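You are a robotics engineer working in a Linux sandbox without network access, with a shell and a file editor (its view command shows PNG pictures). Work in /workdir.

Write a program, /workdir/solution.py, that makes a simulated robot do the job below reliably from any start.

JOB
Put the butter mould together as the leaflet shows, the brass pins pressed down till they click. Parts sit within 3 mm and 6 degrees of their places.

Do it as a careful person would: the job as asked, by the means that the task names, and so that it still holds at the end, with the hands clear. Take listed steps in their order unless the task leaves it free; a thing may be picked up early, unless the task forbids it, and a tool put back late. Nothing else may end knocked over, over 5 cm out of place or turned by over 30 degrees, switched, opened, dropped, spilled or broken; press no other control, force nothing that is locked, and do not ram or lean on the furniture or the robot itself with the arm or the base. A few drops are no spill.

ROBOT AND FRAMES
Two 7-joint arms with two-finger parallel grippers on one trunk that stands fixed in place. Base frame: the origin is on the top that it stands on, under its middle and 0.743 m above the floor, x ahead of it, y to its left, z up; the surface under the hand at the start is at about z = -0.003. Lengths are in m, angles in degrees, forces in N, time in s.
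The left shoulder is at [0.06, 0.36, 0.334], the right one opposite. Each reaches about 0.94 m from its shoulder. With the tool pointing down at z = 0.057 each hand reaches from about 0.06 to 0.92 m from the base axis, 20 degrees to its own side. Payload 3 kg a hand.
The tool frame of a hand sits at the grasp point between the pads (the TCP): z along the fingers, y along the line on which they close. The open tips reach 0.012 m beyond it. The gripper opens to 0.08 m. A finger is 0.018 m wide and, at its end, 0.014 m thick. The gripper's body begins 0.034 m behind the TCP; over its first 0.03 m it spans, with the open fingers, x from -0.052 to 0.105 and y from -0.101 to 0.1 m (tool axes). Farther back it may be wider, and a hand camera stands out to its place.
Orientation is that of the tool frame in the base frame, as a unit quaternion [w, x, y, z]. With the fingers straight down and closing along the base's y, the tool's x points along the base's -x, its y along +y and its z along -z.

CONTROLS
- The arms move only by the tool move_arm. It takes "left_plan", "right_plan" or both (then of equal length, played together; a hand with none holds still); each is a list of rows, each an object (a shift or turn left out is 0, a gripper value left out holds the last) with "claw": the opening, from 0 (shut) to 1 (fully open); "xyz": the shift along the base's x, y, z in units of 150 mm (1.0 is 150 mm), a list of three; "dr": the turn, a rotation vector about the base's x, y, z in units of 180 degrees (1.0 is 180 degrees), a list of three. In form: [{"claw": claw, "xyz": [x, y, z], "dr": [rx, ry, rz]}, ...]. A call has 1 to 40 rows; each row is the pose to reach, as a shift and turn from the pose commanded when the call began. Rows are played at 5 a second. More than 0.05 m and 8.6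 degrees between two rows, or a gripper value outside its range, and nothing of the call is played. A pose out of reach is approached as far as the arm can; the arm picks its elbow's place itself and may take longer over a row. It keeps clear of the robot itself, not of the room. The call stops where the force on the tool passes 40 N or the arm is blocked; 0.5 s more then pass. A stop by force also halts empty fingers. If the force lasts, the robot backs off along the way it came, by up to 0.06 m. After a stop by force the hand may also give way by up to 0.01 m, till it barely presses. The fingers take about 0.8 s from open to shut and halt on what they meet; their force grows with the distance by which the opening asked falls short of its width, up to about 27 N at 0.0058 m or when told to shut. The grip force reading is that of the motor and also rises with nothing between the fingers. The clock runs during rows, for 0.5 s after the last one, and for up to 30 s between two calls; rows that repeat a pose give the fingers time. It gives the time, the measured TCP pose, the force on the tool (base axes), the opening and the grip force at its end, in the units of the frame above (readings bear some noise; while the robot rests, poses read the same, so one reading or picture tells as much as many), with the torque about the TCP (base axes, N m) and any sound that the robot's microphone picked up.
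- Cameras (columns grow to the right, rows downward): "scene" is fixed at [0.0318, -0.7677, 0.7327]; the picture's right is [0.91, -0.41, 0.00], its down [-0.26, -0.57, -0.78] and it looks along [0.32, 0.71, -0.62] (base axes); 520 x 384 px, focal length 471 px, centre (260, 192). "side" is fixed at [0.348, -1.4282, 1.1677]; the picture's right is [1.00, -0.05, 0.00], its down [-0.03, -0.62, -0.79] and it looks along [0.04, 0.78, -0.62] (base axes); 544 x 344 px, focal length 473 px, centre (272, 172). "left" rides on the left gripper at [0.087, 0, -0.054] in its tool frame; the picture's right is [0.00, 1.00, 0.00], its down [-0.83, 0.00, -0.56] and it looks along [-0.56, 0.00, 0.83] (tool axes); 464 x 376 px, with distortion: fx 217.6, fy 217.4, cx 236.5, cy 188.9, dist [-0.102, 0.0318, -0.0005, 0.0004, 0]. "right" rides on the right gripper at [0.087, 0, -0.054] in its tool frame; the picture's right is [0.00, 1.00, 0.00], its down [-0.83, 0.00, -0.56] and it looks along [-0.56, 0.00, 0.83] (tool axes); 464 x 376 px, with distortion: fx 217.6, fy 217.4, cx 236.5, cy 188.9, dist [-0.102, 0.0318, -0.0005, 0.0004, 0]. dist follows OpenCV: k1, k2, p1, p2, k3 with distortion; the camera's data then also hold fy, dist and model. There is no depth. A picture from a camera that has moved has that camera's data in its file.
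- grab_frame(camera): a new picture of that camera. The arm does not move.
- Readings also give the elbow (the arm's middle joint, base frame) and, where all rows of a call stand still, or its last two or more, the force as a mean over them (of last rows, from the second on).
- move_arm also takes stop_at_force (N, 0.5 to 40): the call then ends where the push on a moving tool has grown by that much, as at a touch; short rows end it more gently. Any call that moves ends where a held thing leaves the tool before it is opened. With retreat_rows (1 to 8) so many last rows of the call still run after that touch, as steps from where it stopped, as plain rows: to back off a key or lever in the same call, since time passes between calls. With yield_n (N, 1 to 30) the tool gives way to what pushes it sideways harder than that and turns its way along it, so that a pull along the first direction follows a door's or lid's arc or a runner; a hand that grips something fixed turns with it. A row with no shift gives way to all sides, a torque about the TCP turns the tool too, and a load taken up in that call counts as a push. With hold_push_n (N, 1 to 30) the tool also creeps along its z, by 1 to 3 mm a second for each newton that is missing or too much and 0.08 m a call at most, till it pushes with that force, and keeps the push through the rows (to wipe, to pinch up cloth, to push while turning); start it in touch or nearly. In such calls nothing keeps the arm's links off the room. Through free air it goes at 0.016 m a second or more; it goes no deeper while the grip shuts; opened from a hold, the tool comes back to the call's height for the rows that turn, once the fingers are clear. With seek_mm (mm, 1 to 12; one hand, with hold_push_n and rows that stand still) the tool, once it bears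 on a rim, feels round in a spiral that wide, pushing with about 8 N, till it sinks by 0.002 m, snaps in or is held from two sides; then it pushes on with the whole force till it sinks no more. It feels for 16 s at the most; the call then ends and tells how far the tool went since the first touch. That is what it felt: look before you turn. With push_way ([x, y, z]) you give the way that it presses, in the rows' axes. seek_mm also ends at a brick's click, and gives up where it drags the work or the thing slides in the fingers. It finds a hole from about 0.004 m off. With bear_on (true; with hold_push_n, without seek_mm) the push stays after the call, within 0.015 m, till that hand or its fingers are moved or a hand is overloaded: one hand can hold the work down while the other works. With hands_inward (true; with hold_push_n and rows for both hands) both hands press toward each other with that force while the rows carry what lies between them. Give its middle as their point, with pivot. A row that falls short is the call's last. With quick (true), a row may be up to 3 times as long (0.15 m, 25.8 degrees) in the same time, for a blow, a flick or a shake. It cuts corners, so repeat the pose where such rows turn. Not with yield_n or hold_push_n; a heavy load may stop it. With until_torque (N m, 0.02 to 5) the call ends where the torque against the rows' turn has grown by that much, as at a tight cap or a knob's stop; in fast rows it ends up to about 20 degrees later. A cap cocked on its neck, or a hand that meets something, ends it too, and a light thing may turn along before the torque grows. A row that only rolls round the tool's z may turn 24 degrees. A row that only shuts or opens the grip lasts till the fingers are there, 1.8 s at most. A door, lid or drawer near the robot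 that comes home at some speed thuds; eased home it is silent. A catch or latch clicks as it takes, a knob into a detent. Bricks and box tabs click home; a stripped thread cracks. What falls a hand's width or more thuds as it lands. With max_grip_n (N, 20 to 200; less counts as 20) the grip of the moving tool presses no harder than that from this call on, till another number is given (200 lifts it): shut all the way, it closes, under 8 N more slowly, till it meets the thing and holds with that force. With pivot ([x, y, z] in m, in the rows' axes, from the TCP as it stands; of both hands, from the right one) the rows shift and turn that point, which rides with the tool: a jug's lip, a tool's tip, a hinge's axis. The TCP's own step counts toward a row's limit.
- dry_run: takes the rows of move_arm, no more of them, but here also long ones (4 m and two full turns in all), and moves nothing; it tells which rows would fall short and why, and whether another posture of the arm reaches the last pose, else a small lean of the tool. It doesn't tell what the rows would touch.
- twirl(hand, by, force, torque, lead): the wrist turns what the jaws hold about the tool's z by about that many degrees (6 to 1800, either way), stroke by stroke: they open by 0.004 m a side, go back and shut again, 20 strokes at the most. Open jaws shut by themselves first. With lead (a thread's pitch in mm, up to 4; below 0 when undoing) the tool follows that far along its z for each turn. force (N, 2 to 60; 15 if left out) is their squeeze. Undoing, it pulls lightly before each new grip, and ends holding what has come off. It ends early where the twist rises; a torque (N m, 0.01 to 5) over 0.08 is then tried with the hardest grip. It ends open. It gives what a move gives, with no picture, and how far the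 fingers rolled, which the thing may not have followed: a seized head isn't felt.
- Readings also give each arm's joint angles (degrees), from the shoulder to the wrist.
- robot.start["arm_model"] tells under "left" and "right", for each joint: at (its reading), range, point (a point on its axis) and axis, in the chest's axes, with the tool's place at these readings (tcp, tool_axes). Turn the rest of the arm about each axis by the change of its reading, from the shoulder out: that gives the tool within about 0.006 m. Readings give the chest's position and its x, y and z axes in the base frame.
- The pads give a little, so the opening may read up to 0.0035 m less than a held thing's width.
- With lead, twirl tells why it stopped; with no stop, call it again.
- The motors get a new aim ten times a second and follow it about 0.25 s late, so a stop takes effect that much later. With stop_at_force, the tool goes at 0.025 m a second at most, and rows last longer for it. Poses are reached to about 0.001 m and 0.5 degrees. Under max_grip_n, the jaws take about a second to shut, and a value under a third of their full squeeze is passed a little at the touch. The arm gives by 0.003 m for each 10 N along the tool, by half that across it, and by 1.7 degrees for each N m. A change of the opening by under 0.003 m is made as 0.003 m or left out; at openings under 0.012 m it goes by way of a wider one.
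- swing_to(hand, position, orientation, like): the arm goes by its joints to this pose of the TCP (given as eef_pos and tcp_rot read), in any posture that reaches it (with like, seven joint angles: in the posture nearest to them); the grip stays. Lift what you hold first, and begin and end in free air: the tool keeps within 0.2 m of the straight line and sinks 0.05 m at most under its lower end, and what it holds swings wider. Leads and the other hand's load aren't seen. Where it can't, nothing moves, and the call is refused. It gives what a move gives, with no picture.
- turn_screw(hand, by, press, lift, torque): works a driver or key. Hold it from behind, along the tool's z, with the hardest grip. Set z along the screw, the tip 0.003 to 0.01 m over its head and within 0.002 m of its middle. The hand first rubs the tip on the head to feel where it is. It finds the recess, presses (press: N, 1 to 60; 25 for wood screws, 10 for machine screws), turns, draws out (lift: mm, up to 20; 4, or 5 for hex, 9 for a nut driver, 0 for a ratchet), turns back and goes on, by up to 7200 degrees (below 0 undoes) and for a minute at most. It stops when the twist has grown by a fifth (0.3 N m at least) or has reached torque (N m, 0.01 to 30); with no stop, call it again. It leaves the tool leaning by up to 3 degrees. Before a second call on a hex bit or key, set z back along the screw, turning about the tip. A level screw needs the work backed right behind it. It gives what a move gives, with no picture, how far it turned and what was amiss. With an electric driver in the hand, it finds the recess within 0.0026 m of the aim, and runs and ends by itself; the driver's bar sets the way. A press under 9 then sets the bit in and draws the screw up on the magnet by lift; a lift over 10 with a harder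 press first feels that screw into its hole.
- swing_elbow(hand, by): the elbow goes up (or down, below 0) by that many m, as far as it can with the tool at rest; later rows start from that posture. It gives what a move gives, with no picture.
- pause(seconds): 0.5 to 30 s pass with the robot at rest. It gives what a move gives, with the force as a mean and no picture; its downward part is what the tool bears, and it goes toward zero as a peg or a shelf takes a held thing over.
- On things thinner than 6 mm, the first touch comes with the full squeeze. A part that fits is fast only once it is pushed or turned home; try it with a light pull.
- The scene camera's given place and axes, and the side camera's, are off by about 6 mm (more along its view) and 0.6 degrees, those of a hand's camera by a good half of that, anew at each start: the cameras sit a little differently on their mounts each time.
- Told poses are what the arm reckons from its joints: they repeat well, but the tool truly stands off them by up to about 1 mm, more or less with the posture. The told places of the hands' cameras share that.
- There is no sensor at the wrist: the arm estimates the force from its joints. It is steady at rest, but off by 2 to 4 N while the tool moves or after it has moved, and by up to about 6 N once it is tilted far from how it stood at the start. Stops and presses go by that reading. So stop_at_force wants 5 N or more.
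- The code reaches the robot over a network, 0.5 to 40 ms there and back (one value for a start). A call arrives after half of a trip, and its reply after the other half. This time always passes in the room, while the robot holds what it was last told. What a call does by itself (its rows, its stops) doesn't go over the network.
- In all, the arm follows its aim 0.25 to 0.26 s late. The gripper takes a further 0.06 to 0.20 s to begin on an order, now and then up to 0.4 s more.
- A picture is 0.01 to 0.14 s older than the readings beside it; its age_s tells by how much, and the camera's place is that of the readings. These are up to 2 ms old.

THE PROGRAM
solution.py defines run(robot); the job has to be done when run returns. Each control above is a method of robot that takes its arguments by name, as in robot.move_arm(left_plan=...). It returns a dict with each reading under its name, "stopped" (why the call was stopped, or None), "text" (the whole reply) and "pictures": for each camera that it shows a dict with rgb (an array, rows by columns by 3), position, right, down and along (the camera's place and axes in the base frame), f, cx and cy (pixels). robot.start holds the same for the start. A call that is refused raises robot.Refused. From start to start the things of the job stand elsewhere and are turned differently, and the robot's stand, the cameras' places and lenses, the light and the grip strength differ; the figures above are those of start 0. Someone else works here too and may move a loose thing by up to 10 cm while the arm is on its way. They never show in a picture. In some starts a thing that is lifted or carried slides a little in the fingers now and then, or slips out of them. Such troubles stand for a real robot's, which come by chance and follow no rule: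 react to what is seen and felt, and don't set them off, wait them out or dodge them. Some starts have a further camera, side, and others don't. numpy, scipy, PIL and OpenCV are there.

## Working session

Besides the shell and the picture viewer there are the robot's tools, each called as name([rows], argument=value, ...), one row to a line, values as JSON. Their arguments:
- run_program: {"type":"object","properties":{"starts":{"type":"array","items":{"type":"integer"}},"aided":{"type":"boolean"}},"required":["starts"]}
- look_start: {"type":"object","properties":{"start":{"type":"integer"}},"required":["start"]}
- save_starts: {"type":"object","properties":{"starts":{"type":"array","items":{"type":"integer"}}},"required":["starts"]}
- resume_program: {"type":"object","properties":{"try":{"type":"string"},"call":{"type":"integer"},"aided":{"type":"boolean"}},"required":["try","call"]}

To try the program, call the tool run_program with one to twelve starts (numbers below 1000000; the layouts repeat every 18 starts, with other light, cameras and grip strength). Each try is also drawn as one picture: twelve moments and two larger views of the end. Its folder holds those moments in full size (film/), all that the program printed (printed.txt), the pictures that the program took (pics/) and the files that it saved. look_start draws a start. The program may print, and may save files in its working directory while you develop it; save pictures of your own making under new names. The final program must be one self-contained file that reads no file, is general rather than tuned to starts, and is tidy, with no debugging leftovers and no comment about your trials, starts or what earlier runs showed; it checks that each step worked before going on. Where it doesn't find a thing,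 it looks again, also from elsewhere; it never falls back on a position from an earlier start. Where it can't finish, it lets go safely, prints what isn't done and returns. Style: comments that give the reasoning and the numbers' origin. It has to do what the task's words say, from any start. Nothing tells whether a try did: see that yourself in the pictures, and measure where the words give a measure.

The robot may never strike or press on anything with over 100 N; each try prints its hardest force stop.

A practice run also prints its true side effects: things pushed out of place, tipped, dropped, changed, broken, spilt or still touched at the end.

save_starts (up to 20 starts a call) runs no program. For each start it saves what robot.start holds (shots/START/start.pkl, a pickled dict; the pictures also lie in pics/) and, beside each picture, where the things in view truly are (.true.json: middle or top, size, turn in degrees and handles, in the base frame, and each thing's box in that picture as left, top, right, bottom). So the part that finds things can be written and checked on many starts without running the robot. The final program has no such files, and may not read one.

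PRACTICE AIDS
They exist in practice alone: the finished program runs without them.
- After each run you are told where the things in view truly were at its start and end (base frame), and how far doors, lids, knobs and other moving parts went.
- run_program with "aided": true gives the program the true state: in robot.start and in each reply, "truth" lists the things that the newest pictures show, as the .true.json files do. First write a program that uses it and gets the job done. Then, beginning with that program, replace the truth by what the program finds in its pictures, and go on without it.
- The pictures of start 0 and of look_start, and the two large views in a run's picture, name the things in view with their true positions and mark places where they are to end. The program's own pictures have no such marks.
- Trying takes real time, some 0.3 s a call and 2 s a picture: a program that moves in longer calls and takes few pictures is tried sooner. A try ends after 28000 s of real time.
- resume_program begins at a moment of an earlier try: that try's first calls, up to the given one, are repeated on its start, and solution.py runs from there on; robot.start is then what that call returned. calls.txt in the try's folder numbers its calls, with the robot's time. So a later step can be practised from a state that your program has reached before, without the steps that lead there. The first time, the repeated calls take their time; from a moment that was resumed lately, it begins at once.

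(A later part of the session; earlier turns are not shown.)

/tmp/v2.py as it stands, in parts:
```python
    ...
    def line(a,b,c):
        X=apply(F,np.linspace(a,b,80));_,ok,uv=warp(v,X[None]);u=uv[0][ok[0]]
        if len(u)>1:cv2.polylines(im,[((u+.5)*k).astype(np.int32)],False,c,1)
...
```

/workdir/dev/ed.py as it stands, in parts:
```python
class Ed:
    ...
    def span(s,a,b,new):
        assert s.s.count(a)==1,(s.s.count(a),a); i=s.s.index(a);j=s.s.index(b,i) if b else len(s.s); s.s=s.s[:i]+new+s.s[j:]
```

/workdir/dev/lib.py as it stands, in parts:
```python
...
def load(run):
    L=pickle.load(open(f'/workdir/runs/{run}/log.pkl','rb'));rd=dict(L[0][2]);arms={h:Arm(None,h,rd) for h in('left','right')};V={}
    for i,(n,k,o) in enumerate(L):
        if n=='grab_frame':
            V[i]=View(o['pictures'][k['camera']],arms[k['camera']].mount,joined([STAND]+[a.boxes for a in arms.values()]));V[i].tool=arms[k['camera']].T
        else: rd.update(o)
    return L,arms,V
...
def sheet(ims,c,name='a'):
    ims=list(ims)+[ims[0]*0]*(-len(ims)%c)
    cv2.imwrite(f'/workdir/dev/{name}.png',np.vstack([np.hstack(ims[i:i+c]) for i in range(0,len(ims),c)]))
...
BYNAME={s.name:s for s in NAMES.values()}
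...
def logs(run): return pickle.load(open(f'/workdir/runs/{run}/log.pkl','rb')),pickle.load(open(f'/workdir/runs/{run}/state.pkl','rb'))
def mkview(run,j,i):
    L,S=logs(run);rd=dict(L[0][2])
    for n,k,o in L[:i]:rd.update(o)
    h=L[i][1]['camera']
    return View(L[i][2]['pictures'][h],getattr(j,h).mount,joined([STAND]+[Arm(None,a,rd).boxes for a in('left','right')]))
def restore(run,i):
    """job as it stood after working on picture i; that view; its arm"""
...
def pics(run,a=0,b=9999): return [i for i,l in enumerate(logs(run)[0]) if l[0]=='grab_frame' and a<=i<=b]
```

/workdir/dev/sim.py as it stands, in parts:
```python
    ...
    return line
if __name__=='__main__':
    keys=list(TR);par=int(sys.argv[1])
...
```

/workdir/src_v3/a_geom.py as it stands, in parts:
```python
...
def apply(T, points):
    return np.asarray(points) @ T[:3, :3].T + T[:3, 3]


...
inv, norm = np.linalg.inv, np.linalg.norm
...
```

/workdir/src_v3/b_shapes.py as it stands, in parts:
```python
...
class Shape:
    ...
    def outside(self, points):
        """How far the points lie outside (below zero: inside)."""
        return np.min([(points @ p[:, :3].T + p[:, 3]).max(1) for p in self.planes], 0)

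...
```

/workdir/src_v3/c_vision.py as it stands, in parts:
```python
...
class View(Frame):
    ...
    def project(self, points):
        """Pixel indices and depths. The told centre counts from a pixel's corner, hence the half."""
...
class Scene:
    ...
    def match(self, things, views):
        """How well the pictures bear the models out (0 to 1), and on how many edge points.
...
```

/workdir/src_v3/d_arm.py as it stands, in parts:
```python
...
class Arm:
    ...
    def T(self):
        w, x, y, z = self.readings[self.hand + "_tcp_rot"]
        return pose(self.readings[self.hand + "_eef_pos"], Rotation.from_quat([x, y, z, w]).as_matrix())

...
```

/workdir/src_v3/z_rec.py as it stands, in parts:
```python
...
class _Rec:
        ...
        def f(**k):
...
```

run_program(starts=[0,2,4,10,11,16], aided=true)

```text
start 0: the program crashed; ended at 604 s after 457 calls; force stops 0; side effects: none; picture: runs/018_start0/film.png
truly, at the start (base frame, m): butter mould base middle [0.228, -0.105, 0.008], turned -169.0 degrees; carved print block middle [0.417, -0.021, 0.007], turned -76.0 degrees; grooved side middle [0.235, 0.138, 0.037], turned 13.0 degrees; end piece middle [0.383, 0.354, 0.041], turned -104.0 degrees; wooden yoke middle [0.429, -0.15, 0.015], turned 63.0 degrees; grooved side middle [0.25, 0.073, 0.037], turned 13.0 degrees; end piece middle [0.369, 0.3, 0.041], turned -104.0 degrees; wooden yoke middle [0.634, -0.38, 0.015], turned -104.0 degrees; butter presser middle [0.363, -0.344, 0.037], turned -67.0 degrees; brass pin middle [0.47, 0.332, 0.055], turned -104.0 degrees; brass pin middle [0.456, 0.278, 0.055], turned -104.0 degrees; leaflet middle [0.649, 0.018, 0.129], turned -82.0 degrees; short drainer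 middle [0.415, 0.317, 0.012], turned -104.0 degrees; long drainer middle [0.242, 0.105, 0.007], turned -77.0 degrees
truly, at the end (base frame, m): butter mould base middle [0.228, -0.105, 0.008], turned -169.0 degrees; carved print block middle [0.229, -0.105, 0.024], turned 11.0 degrees; grooved side middle [0.222, -0.073, 0.043], turned -168.0 degrees; end piece middle [0.287, -0.093, 0.047], turned 11.0 degrees; wooden yoke middle [0.429, -0.15, 0.015], turned 63.0 degrees; grooved side middle [0.235, -0.137, 0.043], turned 11.0 degrees; end piece middle [0.439, 0.328, 0.032], turned -25.0 degrees; wooden yoke middle [0.634, -0.38, 0.015], turned -104.0 degrees; butter presser middle [0.363, -0.344, 0.037], turned -67.0 degrees; brass pin middle [0.492, 0.34, 0.055], turned -150.0 degrees; brass pin middle [0.483, 0.281, 0.055], turned -30.0 degrees; short drainer middle [0.44, 0.326, 0.012], turned -105.0 degrees; leaflet middle [0.649, 0.018, 0.129], turned -82.0 degrees; long drainer middle [0.242, 0.105, 0.007], turned -77.0 degrees
Setback: things near the print block have been moved.
Setback: the end piece slipped out of the fingers.
Setback: the right arm met something on the way to the brass pin.
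Setback: the right arm met something on the way to the brass pin.
Setback: the short drainer is not where it was.
Setback: things near the brass pin have been moved.
Setback: there is no room for a hand at the short drainer.
Setback: there is no room for a hand at the short drainer.
Setback: there is no room for a hand at the short drainer.
Setback: there is no room for a hand at the short drainer.
cpu 224 calls 458 pics 83
Traceback (most recent call last):
  File "solution.py", line 1640, in run
    try: _run(_Rec(robot))
         ~~~~^^^^^^^^^^^^^
  File "solution.py", line 1649, in _run
    while len(job.seated)<n: job.persist(6,job.advance); job.rise()
                             ~~~~~~~~~~~^^^^^^^^^^^^^^^
  File "solution.py", line 1529, in persist
    return step(*arguments)
  File "solution.py", line 1508, in advance
    carry = self.plan(begun or parts, seats)
  File "solution.py", line 1280, in plan
    return self.plan_shift(part.parent, part.rest, shape)
           ~~~~~~~~~~~~~~~^^^^^^^^^^^^^^^^^^^^^^^^^^^^^^^
  File "solution.py", line 1340, in plan_shift
    raise Setback(f"there is no room for a hand at the {support.shape.name}")
<run_path>.Setback: there is no room for a hand at the short drainer

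start 2: the program ran to its end; ended at 622 s after 428 calls; force stops 0; side effects: none; picture: runs/018_start2/film.png
truly, at the start (base frame, m): butter mould base middle [0.38, -0.051, 0.003], turned -139.0 degrees; carved print block middle [0.292, -0.275, 0.003], turned -103.0 degrees; grooved side middle [0.358, 0.171, 0.032], turned 6.0 degrees; end piece middle [0.351, 0.348, 0.036], turned -91.0 degrees; wooden yoke middle [0.45, -0.507, 0.01], turned -48.0 degrees; grooved side middle [0.365, 0.105, 0.032], turned 6.0 degrees; end piece middle [0.35, 0.292, 0.036], turned -91.0 degrees; wooden yoke middle [0.514, -0.253, 0.01], turned 92.0 degrees; butter presser middle [0.401, -0.305, 0.032], turned -87.0 degrees; brass pin middle [0.441, 0.347, 0.051], turned -91.0 degrees; brass pin middle [0.44, 0.291, 0.051], turned -91.0 degrees; leaflet middle [0.612, 0.041, 0.125], turned -85.0 degrees; short drainer middle [0.391, 0.32, 0.007], turned -91.0 degrees; long drainer middle [0.362, 0.138, 0.002], turned -84.0 degrees
truly, at the end (base frame, m): butter mould base middle [0.381, -0.05, 0.003], turned -139.0 degrees; carved print block middle [0.381, -0.05, 0.02], turned -139.0 degrees; grooved side middle [0.403, -0.075, 0.038], turned 41.0 degrees; end piece middle [0.335, 0.006, 0.011], turned -49.0 degrees; wooden yoke middle [0.474, -0.166, 0.001], turned -177.0 degrees; grooved side middle [0.359, -0.025, 0.038], turned -139.0 degrees; end piece middle [0.525, -0.053, 0.019], turned -175.0 degrees; wooden yoke middle [0.453, 0.046, 0.001], turned -116.0 degrees; butter presser middle [0.476, -0.168, 0.021], turned -76.0 degrees; brass pin middle [0.399, 0.145, 0.019], turned -47.0 degrees; brass pin middle [0.412, 0.05,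 0.018], turned 90.0 degrees; leaflet middle [0.613, 0.042, 0.125], turned -85.0 degrees; long drainer middle [0.362, 0.138, 0.002], turned -84.0 degrees
cpu 64 calls 429 pics 84

start 4: the program ran to its end; ended at 471 s after 344 calls; force stops 0; side effects: none; picture: runs/018_start4/film.png
truly, at the start (base frame, m): butter mould base middle [0.359, 0.209, 0.004], turned -96.0 degrees; carved print block middle [0.289, 0.011, 0.004], turned -70.0 degrees; grooved side middle [0.435, 0.429, 0.033], turned -1.0 degrees; end piece middle [0.344, 0.62, 0.037], turned -121.0 degrees; wooden yoke middle [0.46, -0.153, 0.011], turned 52.0 degrees; grooved side middle [0.435, 0.363, 0.033], turned -1.0 degrees; end piece middle [0.315, 0.572, 0.037], turned -121.0 degrees; wooden yoke middle [0.439, -0.004, 0.011], turned 66.0 degrees; butter presser middle [0.478, 0.15, 0.033], turned 71.0 degrees; brass pin middle [0.421, 0.574, 0.052], turned -121.0 degrees; brass pin middle [0.392, 0.526, 0.052], turned -121.0 degrees; leaflet middle [0.659, 0.152, 0.126], turned -94.0 degrees; long drainer middle [0.435, 0.396, 0.003], turned -91.0 degrees; short drainer middle [0.363, 0.576, 0.008], turned -121.0 degrees
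truly, at the end (base frame, m): butter mould base middle [0.359, 0.21, 0.004], turned -96.0 degrees; carved print block middle [0.36, 0.21, 0.02], turned -96.0 degrees; grooved side middle [0.327, 0.213, 0.039], turned -96.0 degrees; end piece middle [0.32, 0.579, 0.028], turned 152.0 degrees; wooden yoke middle [0.079, 0.218, 0.002], turned 133.0 degrees; grooved side middle [0.392, 0.207, 0.039], turned 84.0 degrees; end piece middle [0.445, 0.038, -0.002], turned 92.0 degrees; wooden yoke middle [0.438, -0.01, 0.002], turned -122.0 degrees; butter presser middle [0.52, 0.205, 0.033], turned 69.0 degrees; brass pin middle [0.459, 0.072, 0.006], turned -90.0 degrees; brass pin middle [0.383, -0.018, 0.0], turned -117.0 degrees; leaflet middle [0.659, 0.152, 0.126], turned -94.0 degrees; long drainer middle [0.435, 0.396, 0.003], turned -91.0 degrees
yoke the yoke is not where it was
presser things near the presser have been moved
cpu 64 calls 345 pics 71

start 10: the program ran to its end; ended at 614 s after 429 calls; force stops 0; side effects: none; picture: runs/018_start10/film.png
truly, at the start (base frame, m): butter mould base middle [0.201, 0.212, 0.007], turned -177.0 degrees; carved print block middle [0.314, 0.01, 0.006], turned -114.0 degrees; grooved side middle [0.383, 0.429, 0.036], turned -18.0 degrees; end piece middle [0.303, 0.636, 0.04], turned -115.0 degrees; wooden yoke middle [0.375, -0.191, 0.014], turned -173.0 degrees; grooved side middle [0.363, 0.366, 0.036], turned -18.0 degrees; end piece middle [0.279, 0.585, 0.04], turned -115.0 degrees; wooden yoke middle [0.414, 0.035, 0.014], turned 163.0 degrees; butter presser middle [0.429, 0.226, 0.036], turned -174.0 degrees; brass pin middle [0.384, 0.599, 0.054], turned -115.0 degrees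; brass pin middle [0.361, 0.548, 0.054], turned -114.0 degrees; long drainer middle [0.373, 0.398, 0.006], turned -108.0 degrees; leaflet middle [0.602, 0.177, 0.128], turned -93.0 degrees; short drainer middle [0.327, 0.594, 0.011], turned -115.0 degrees
truly, at the end (base frame, m): butter mould base middle [0.201, 0.212, 0.007], turned -177.0 degrees; carved print block middle [0.201, 0.212, 0.023], turned -177.0 degrees; grooved side middle [0.38, 0.391, 0.023], turned -35.0 degrees; end piece middle [0.292, 0.134, 0.011], turned 93.0 degrees; wooden yoke middle [0.359, 0.115, 0.005], turned -55.0 degrees; grooved side middle [0.376, 0.3, 0.003], turned -18.0 degrees; end piece middle [0.225, 0.513, 0.001], turned -173.0 degrees; wooden yoke middle [0.283, 0.323, 0.017], turned -18.0 degrees; butter presser middle [0.27, 0.318, 0.037], turned 167.0 degrees; brass pin middle [0.376, 0.665, 0.003], turned 57.0 degrees; brass pin middle [0.33, 0.355, 0.019], turned 41.0 degrees; long drainer middle [0.373, 0.398, 0.006], turned -108.0 degrees; leaflet middle [0.602, 0.177, 0.128], turned -93.0 degrees; short drainer middle [0.327, 0.594, 0.011], turned -115.0 degrees
cpu 54 calls 430 pics 90

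start 11: the program ran to its end; ended at 585 s after 427 calls; force stops 0; side effects: none; picture: runs/018_start11/film.png
truly, at the start (base frame, m): butter mould base middle [0.258, -0.27, 0.004], turned -169.0 degrees; carved print block middle [0.243, -0.387, 0.004], turned -177.0 degrees; grooved side middle [0.241, -0.049, 0.033], turned 31.0 degrees; end piece middle [0.229, 0.15, 0.037], turned -95.0 degrees; wooden yoke middle [0.311, -0.635, 0.011], turned 45.0 degrees; grooved side middle [0.275, -0.106, 0.033], turned 31.0 degrees; end piece middle [0.224, 0.094, 0.037], turned -95.0 degrees; wooden yoke middle [0.439, -0.736, 0.011], turned 8.0 degrees; butter presser middle [0.427, -0.449, 0.033], turned -157.0 degrees; brass pin middle [0.319, 0.142, 0.052], turned -95.0 degrees; brass pin middle [0.314, 0.086, 0.052], turned -95.0 degrees; leaflet middle [0.621, -0.12, 0.126], turned -81.0 degrees; long drainer middle [0.258, -0.077, 0.003], turned -59.0 degrees; short drainer middle [0.267, 0.118, 0.008], turned -95.0 degrees
truly, at the end (base frame, m): butter mould base middle [0.299, -0.263, 0.004], turned 168.0 degrees; carved print block middle [0.299, -0.263, 0.02], turned 168.0 degrees; grooved side middle [0.291, -0.301, 0.04], turned -12.0 degrees; end piece middle [0.228, 0.25, -0.002], turned -29.0 degrees; wooden yoke middle [0.422, -0.29, 0.027], turned -108.0 degrees; grooved side middle [0.307, -0.226, 0.04], turned 168.0 degrees; end piece middle [0.064, 0.059, 0.023], turned -69.0 degrees; wooden yoke middle [0.39, -0.237, 0.069], turned -172.0 degrees; butter presser middle [0.293, -0.258, 0.071], turned 169.0 degrees; brass pin middle [0.319, 0.145, 0.052], turned -95.0 degrees; brass pin middle [0.317,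 0.101, 0.063], turned -89.0 degrees; long drainer middle [0.258, -0.077, 0.003], turned -59.0 degrees; leaflet middle [0.621, -0.12, 0.126], turned -81.0 degrees; short drainer middle [0.267, 0.118, 0.008], turned -95.0 degrees
brass pin the right arm met something on the way to the brass pin
cpu 61 calls 428 pics 82

start 16: the program ran to its end; ended at 612 s after 425 calls; force stops 0; side effects: none; picture: runs/018_start16/film.png
truly, at the start (base frame, m): butter mould base middle [0.223, 0.225, 0.006], turned 77.0 degrees; carved print block middle [0.275, -0.021, 0.006], turned -96.0 degrees; grooved side middle [0.355, 0.462, 0.035], turned 1.0 degrees; end piece middle [0.179, 0.61, 0.039], turned -76.0 degrees; wooden yoke middle [0.458, -0.049, 0.013], turned -136.0 degrees; grooved side middle [0.356, 0.396, 0.035], turned 1.0 degrees; end piece middle [0.192, 0.556, 0.039], turned -76.0 degrees; wooden yoke middle [0.265, -0.169, 0.013], turned 48.0 degrees; butter presser middle [0.409, 0.201, 0.035], turned 56.0 degrees; brass pin middle [0.266, 0.632, 0.054], turned -76.0 degrees; brass pin middle [0.28, 0.578, 0.054], turned -76.0 degrees; leaflet middle [0.598, 0.303, 0.128], turned -88.0 degrees; short drainer middle [0.224, 0.593, 0.01], turned -76.0 degrees
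truly, at the end (base frame, m): butter mould base middle [0.222, 0.225, 0.006], turned 77.0 degrees; carved print block middle [0.222, 0.225, 0.023], turned -103.0 degrees; grooved side middle [0.184, 0.233, 0.042], turned -103.0 degrees; end piece middle [0.079, 0.707, 0.0], turned 178.0 degrees; wooden yoke middle [0.211, 0.189, 0.042], turned -74.0 degrees; grooved side middle [0.254, 0.218, 0.041], turned 77.0 degrees; end piece middle [0.21, 0.061, 0.0], turned 146.0 degrees; wooden yoke middle [0.198, 0.232, 0.067], turned 114.0 degrees; butter presser middle [0.372, 0.254, 0.015], turned 78.0 degrees; brass pin middle [0.321, 0.72, 0.003], turned 106.0 degrees; brass pin middle [0.207, 0.075, 0.009], turned 89.0 degrees; long drainer middle [0.356, 0.429, 0.005], turned -89.0 degrees; leaflet middle [0.598, 0.303, 0.128], turned -88.0 degrees; short drainer middle [0.224, 0.593, 0.01], turned -76.0 degrees
cpu 70 calls 426 pics 84
```

```bash
cd /workdir && cat > dev/drops.py <<'EOF'
from lib import *
import re
def drops(run):
    out=[];N=open(f'/workdir/runs/{run}/notes.txt').read().split('\n')
    for k,l in enumerate(N):
        m=re.match(r'(\d+)> DROP (\S+) (\S+) (\S+) (\S+) (\S+)',l)
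        if m:
            e=next((int(x.split('>')[0]) for x in N[k:] if 'DROPEND' in x),None)
            if e:out.append((run,BYNAME[m[2].replace('_',' ')],np.array([float(m[i]) for i in(4,5,6)]),pics(run,int(m[1]),e)))
    return out
RUNS=['018_start%d'%i for i in(2,4,10,11,16)]
if __name__=='__main__':
    ims=[]
    for r in sys.argv[1:]:
        for run,sh,c,P in drops(r):
            L=logs(run)[0];i=P[1];im=L[i][2]['pictures'][L[i][1]['camera']]['rgb'][:,:,::-1].copy();cv2.putText(im,f'{run} {i} {sh.name}',(3,20),0,.7,(0,0,255),2)
            ims.append(cv2.resize(im,None,fx=.6,fy=.6,interpolation=cv2.INTER_AREA))
    sheet(ims,6)
EOF
cd dev && python drops.py 018_start{2,4,10,11,16}; grep -nE 'left the tool|thud' ../runs/018_start0/notes.txt | cut -c1-200
```

```text
166:  #189 move l 252.50 [369.2 298.9 178.2] [8 -17 4 161 1 50 -3] [2.1 -2.7 1.3] 0.00 stopped in row 7 (left hand): the held thing left the tool; the commanded pose is now the measured one stopped in
```

View /workdir/dev/a.png

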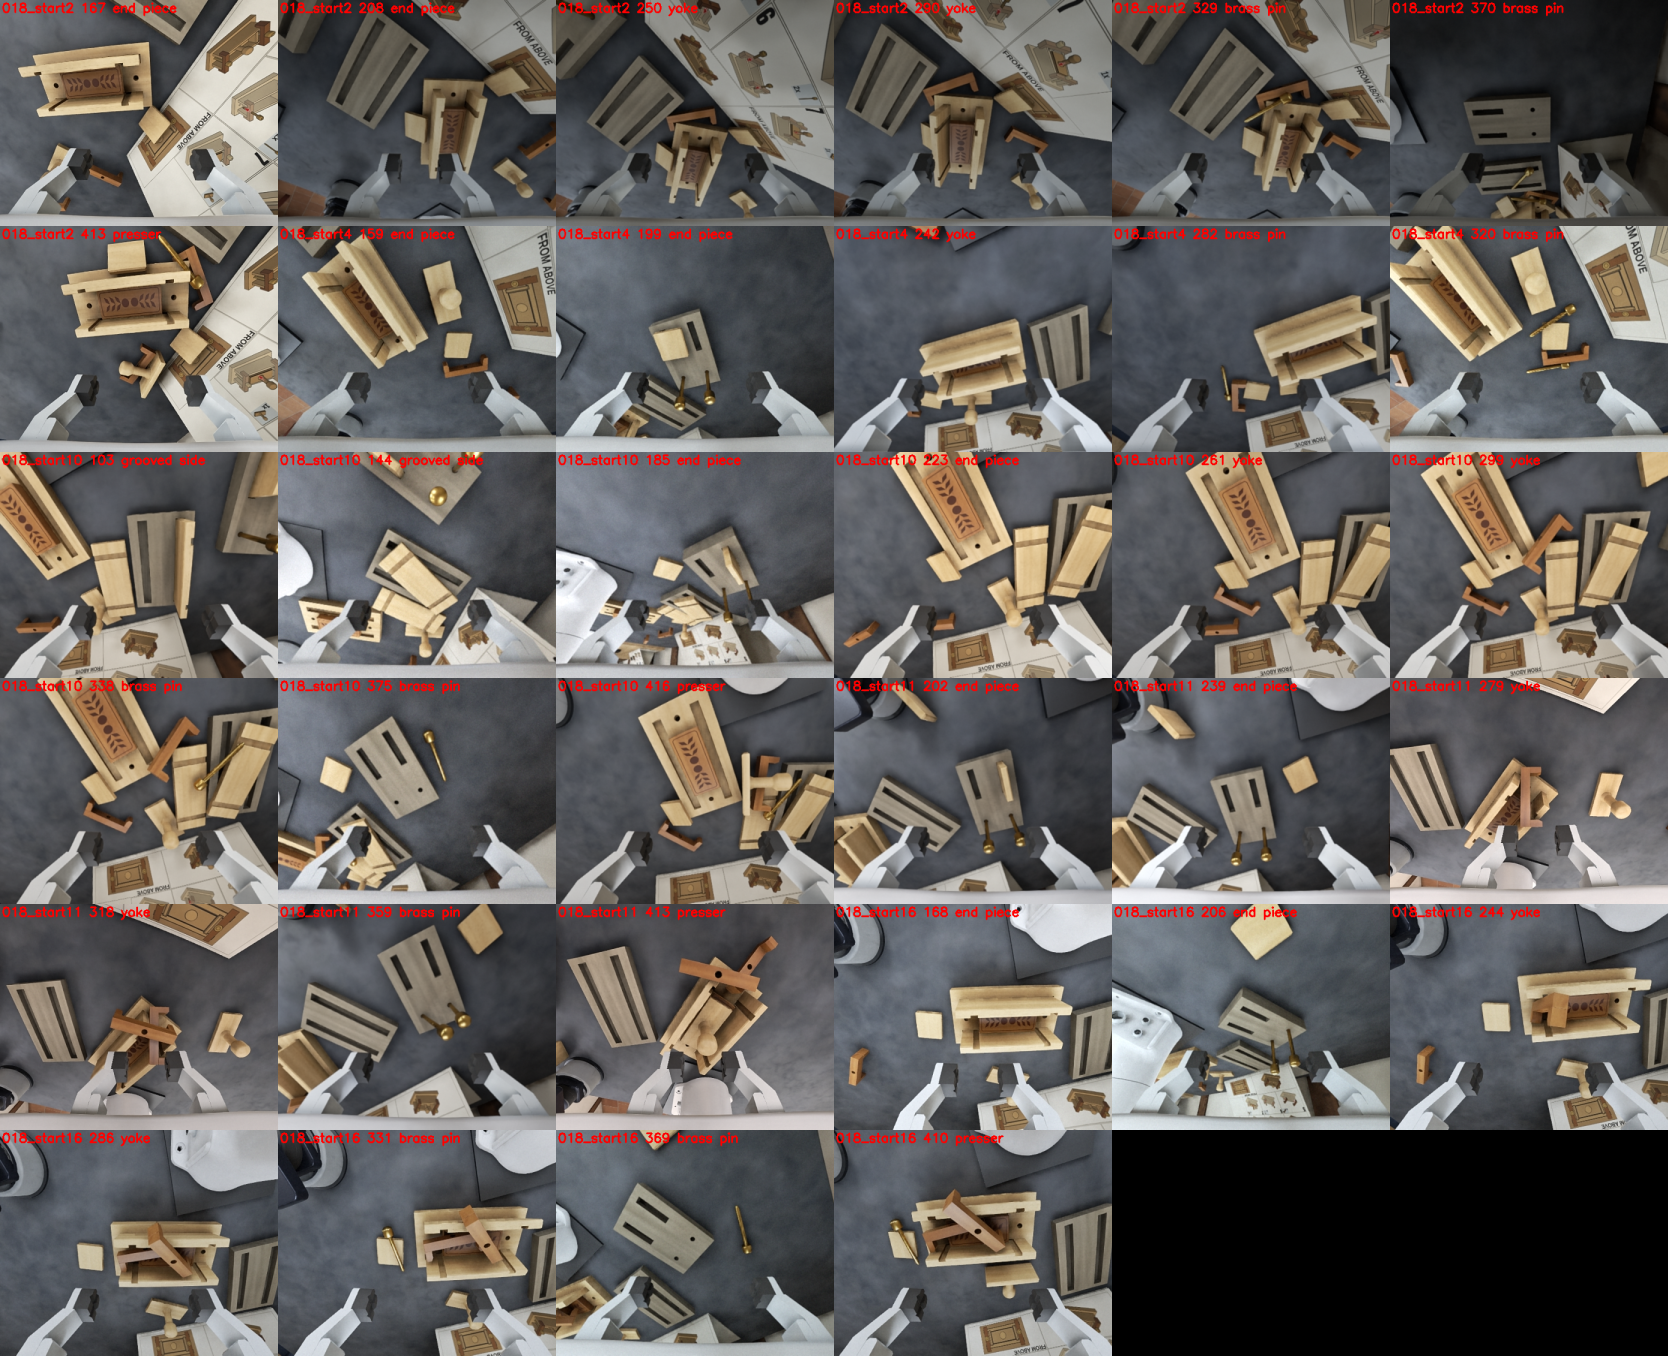

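```bash
cd /workdir/dev && cat > q1.py <<'EOF'
from drops import *
def unit(v): return v/(norm(v,axis=-1,keepdims=True)+1e-12)
def lines(view):
    red=np.sqrt(view.image[...,0].clip(0)*255).astype(np.uint8)
    ends=cv2.createLineSegmentDetector(cv2.LSD_REFINE_STD,1.0,0.6,1.0).detect(red)[0].reshape(-1,2,2).astype(float)
    col,row=np.clip(ends.mean(1),0,np.array(red.shape[::-1])-1).astype(int).T
    wood=cv2.dilate(view.evidence['yellow'],np.ones((3,3)))
    ends=ends[(norm(ends[:,1]-ends[:,0],axis=1)>12)&(view.free_depth[row,col]>.17)&(wood[row,col]>.5)]
    flat=cv2.undistortPoints(((ends+.5-view.centre)/view.focal).reshape(-1,1,2),np.eye(3),view.lens).reshape(-1,2,2)
    return ends,unit(np.dstack([flat,np.ones(flat.shape[:2])])@view.T[:3,:3].T)
def wires(views,centre,radius):
    L=[lines(v) for v in views]
    rays=np.concatenate([l[1] for l in L]);of=np.concatenate([[k]*len(l[1]) for k,l in enumerate(L)]).astype(int)
    eyes=np.array([v.T[:3,3] for v in views])[of];n=unit(np.cross(rays[:,0],rays[:,1]))
    found=[]
    for i in range(len(rays)):
        ends=eyes[i]+rays[i]*(((eyes-eyes[i])*n).sum(1)[:,None]/(n@rays[i].T+1e-12))[...,None]   # j,2,3
        ok=(of!=of[i])&(abs(n@n[i])<.97)&(norm(ends-centre,axis=2).max(1)<radius)&(abs(ends[...,2]-.06).max(1)<.08)
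        ends=ends[ok]
        s=unit(ends[:,None]-eyes[:,None])  # c,k,2,3
        off=abs(np.einsum('ckej,kj->cke',s,n)).max(2)
        side=np.cross(n,rays[:,0]);span=(side*rays[:,1]).sum(1)
        a=np.einsum('ckej,kj->cke',s,side)
        share=abs(np.diff(np.clip(a,0,span[:,None]),axis=2))[...,0]/np.maximum(abs(np.diff(a,axis=2))[...,0],1e-6)
        sup=share*(share>.3)*np.clip(1.5-off*217/1.3,0,1)
        if len(sup):
            c=sup.sum(1).argmax();found.append((sup[c],ends[c],i))
    found.sort(key=lambda f:-f[0].sum()-10*norm(f[1][0]-f[1][1]))
    free=np.ones(len(rays),bool);out=[]
    for sup,ends,i in found:
        if free[i] and (sup*free).sum()>2.2:
            out.append((ends,(sup*free).sum(),np.flatnonzero((sup>0)&free)));free&=sup==0
    return L,of,out
if __name__=='__main__':
    D=[d for r in RUNS for d in drops(r)];ims=[]
    for k in map(int,sys.argv[1:]):
        run,sh,c,P=D[k];j,_,_=restore(run,P[-1]);sc=j.scene;V=[mkview(run,j,i) for i in P]
        t0=time.time();L,of,W=wires(V,c,.3);print(len(of),len(W),time.time()-t0)
        for q in (0,2,4):
            v=V[q];im=cv2.resize(v.image[:,:,::-1].clip(0,255).astype(np.uint8),None,fx=1.3,fy=1.3)
            for e in L[q][0]:cv2.line(im,*np.round((e+.5)*1.3).astype(int),(255,0,0),1)
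            for e,s,_ in W:
                p=np.linspace(*e,5);gap=np.min([t.shape.outside(apply(inv(t.T),p)) for t in sc.things]+[p[:,2]-sc.table.T[2,3]],0)
                cv2.line(im,*np.round((v.project(e)[0]+.5)*1.3).astype(int),(0,255,0) if gap.mean()>.003 else (0,0,255),1)
            ims.append(im)
    sheet(ims,3)
EOF
python q1.py 0 8 12
```

```text
994 122 35.517582416534424
294 33 1.2242801189422607
805 105 20.45753502845764
```

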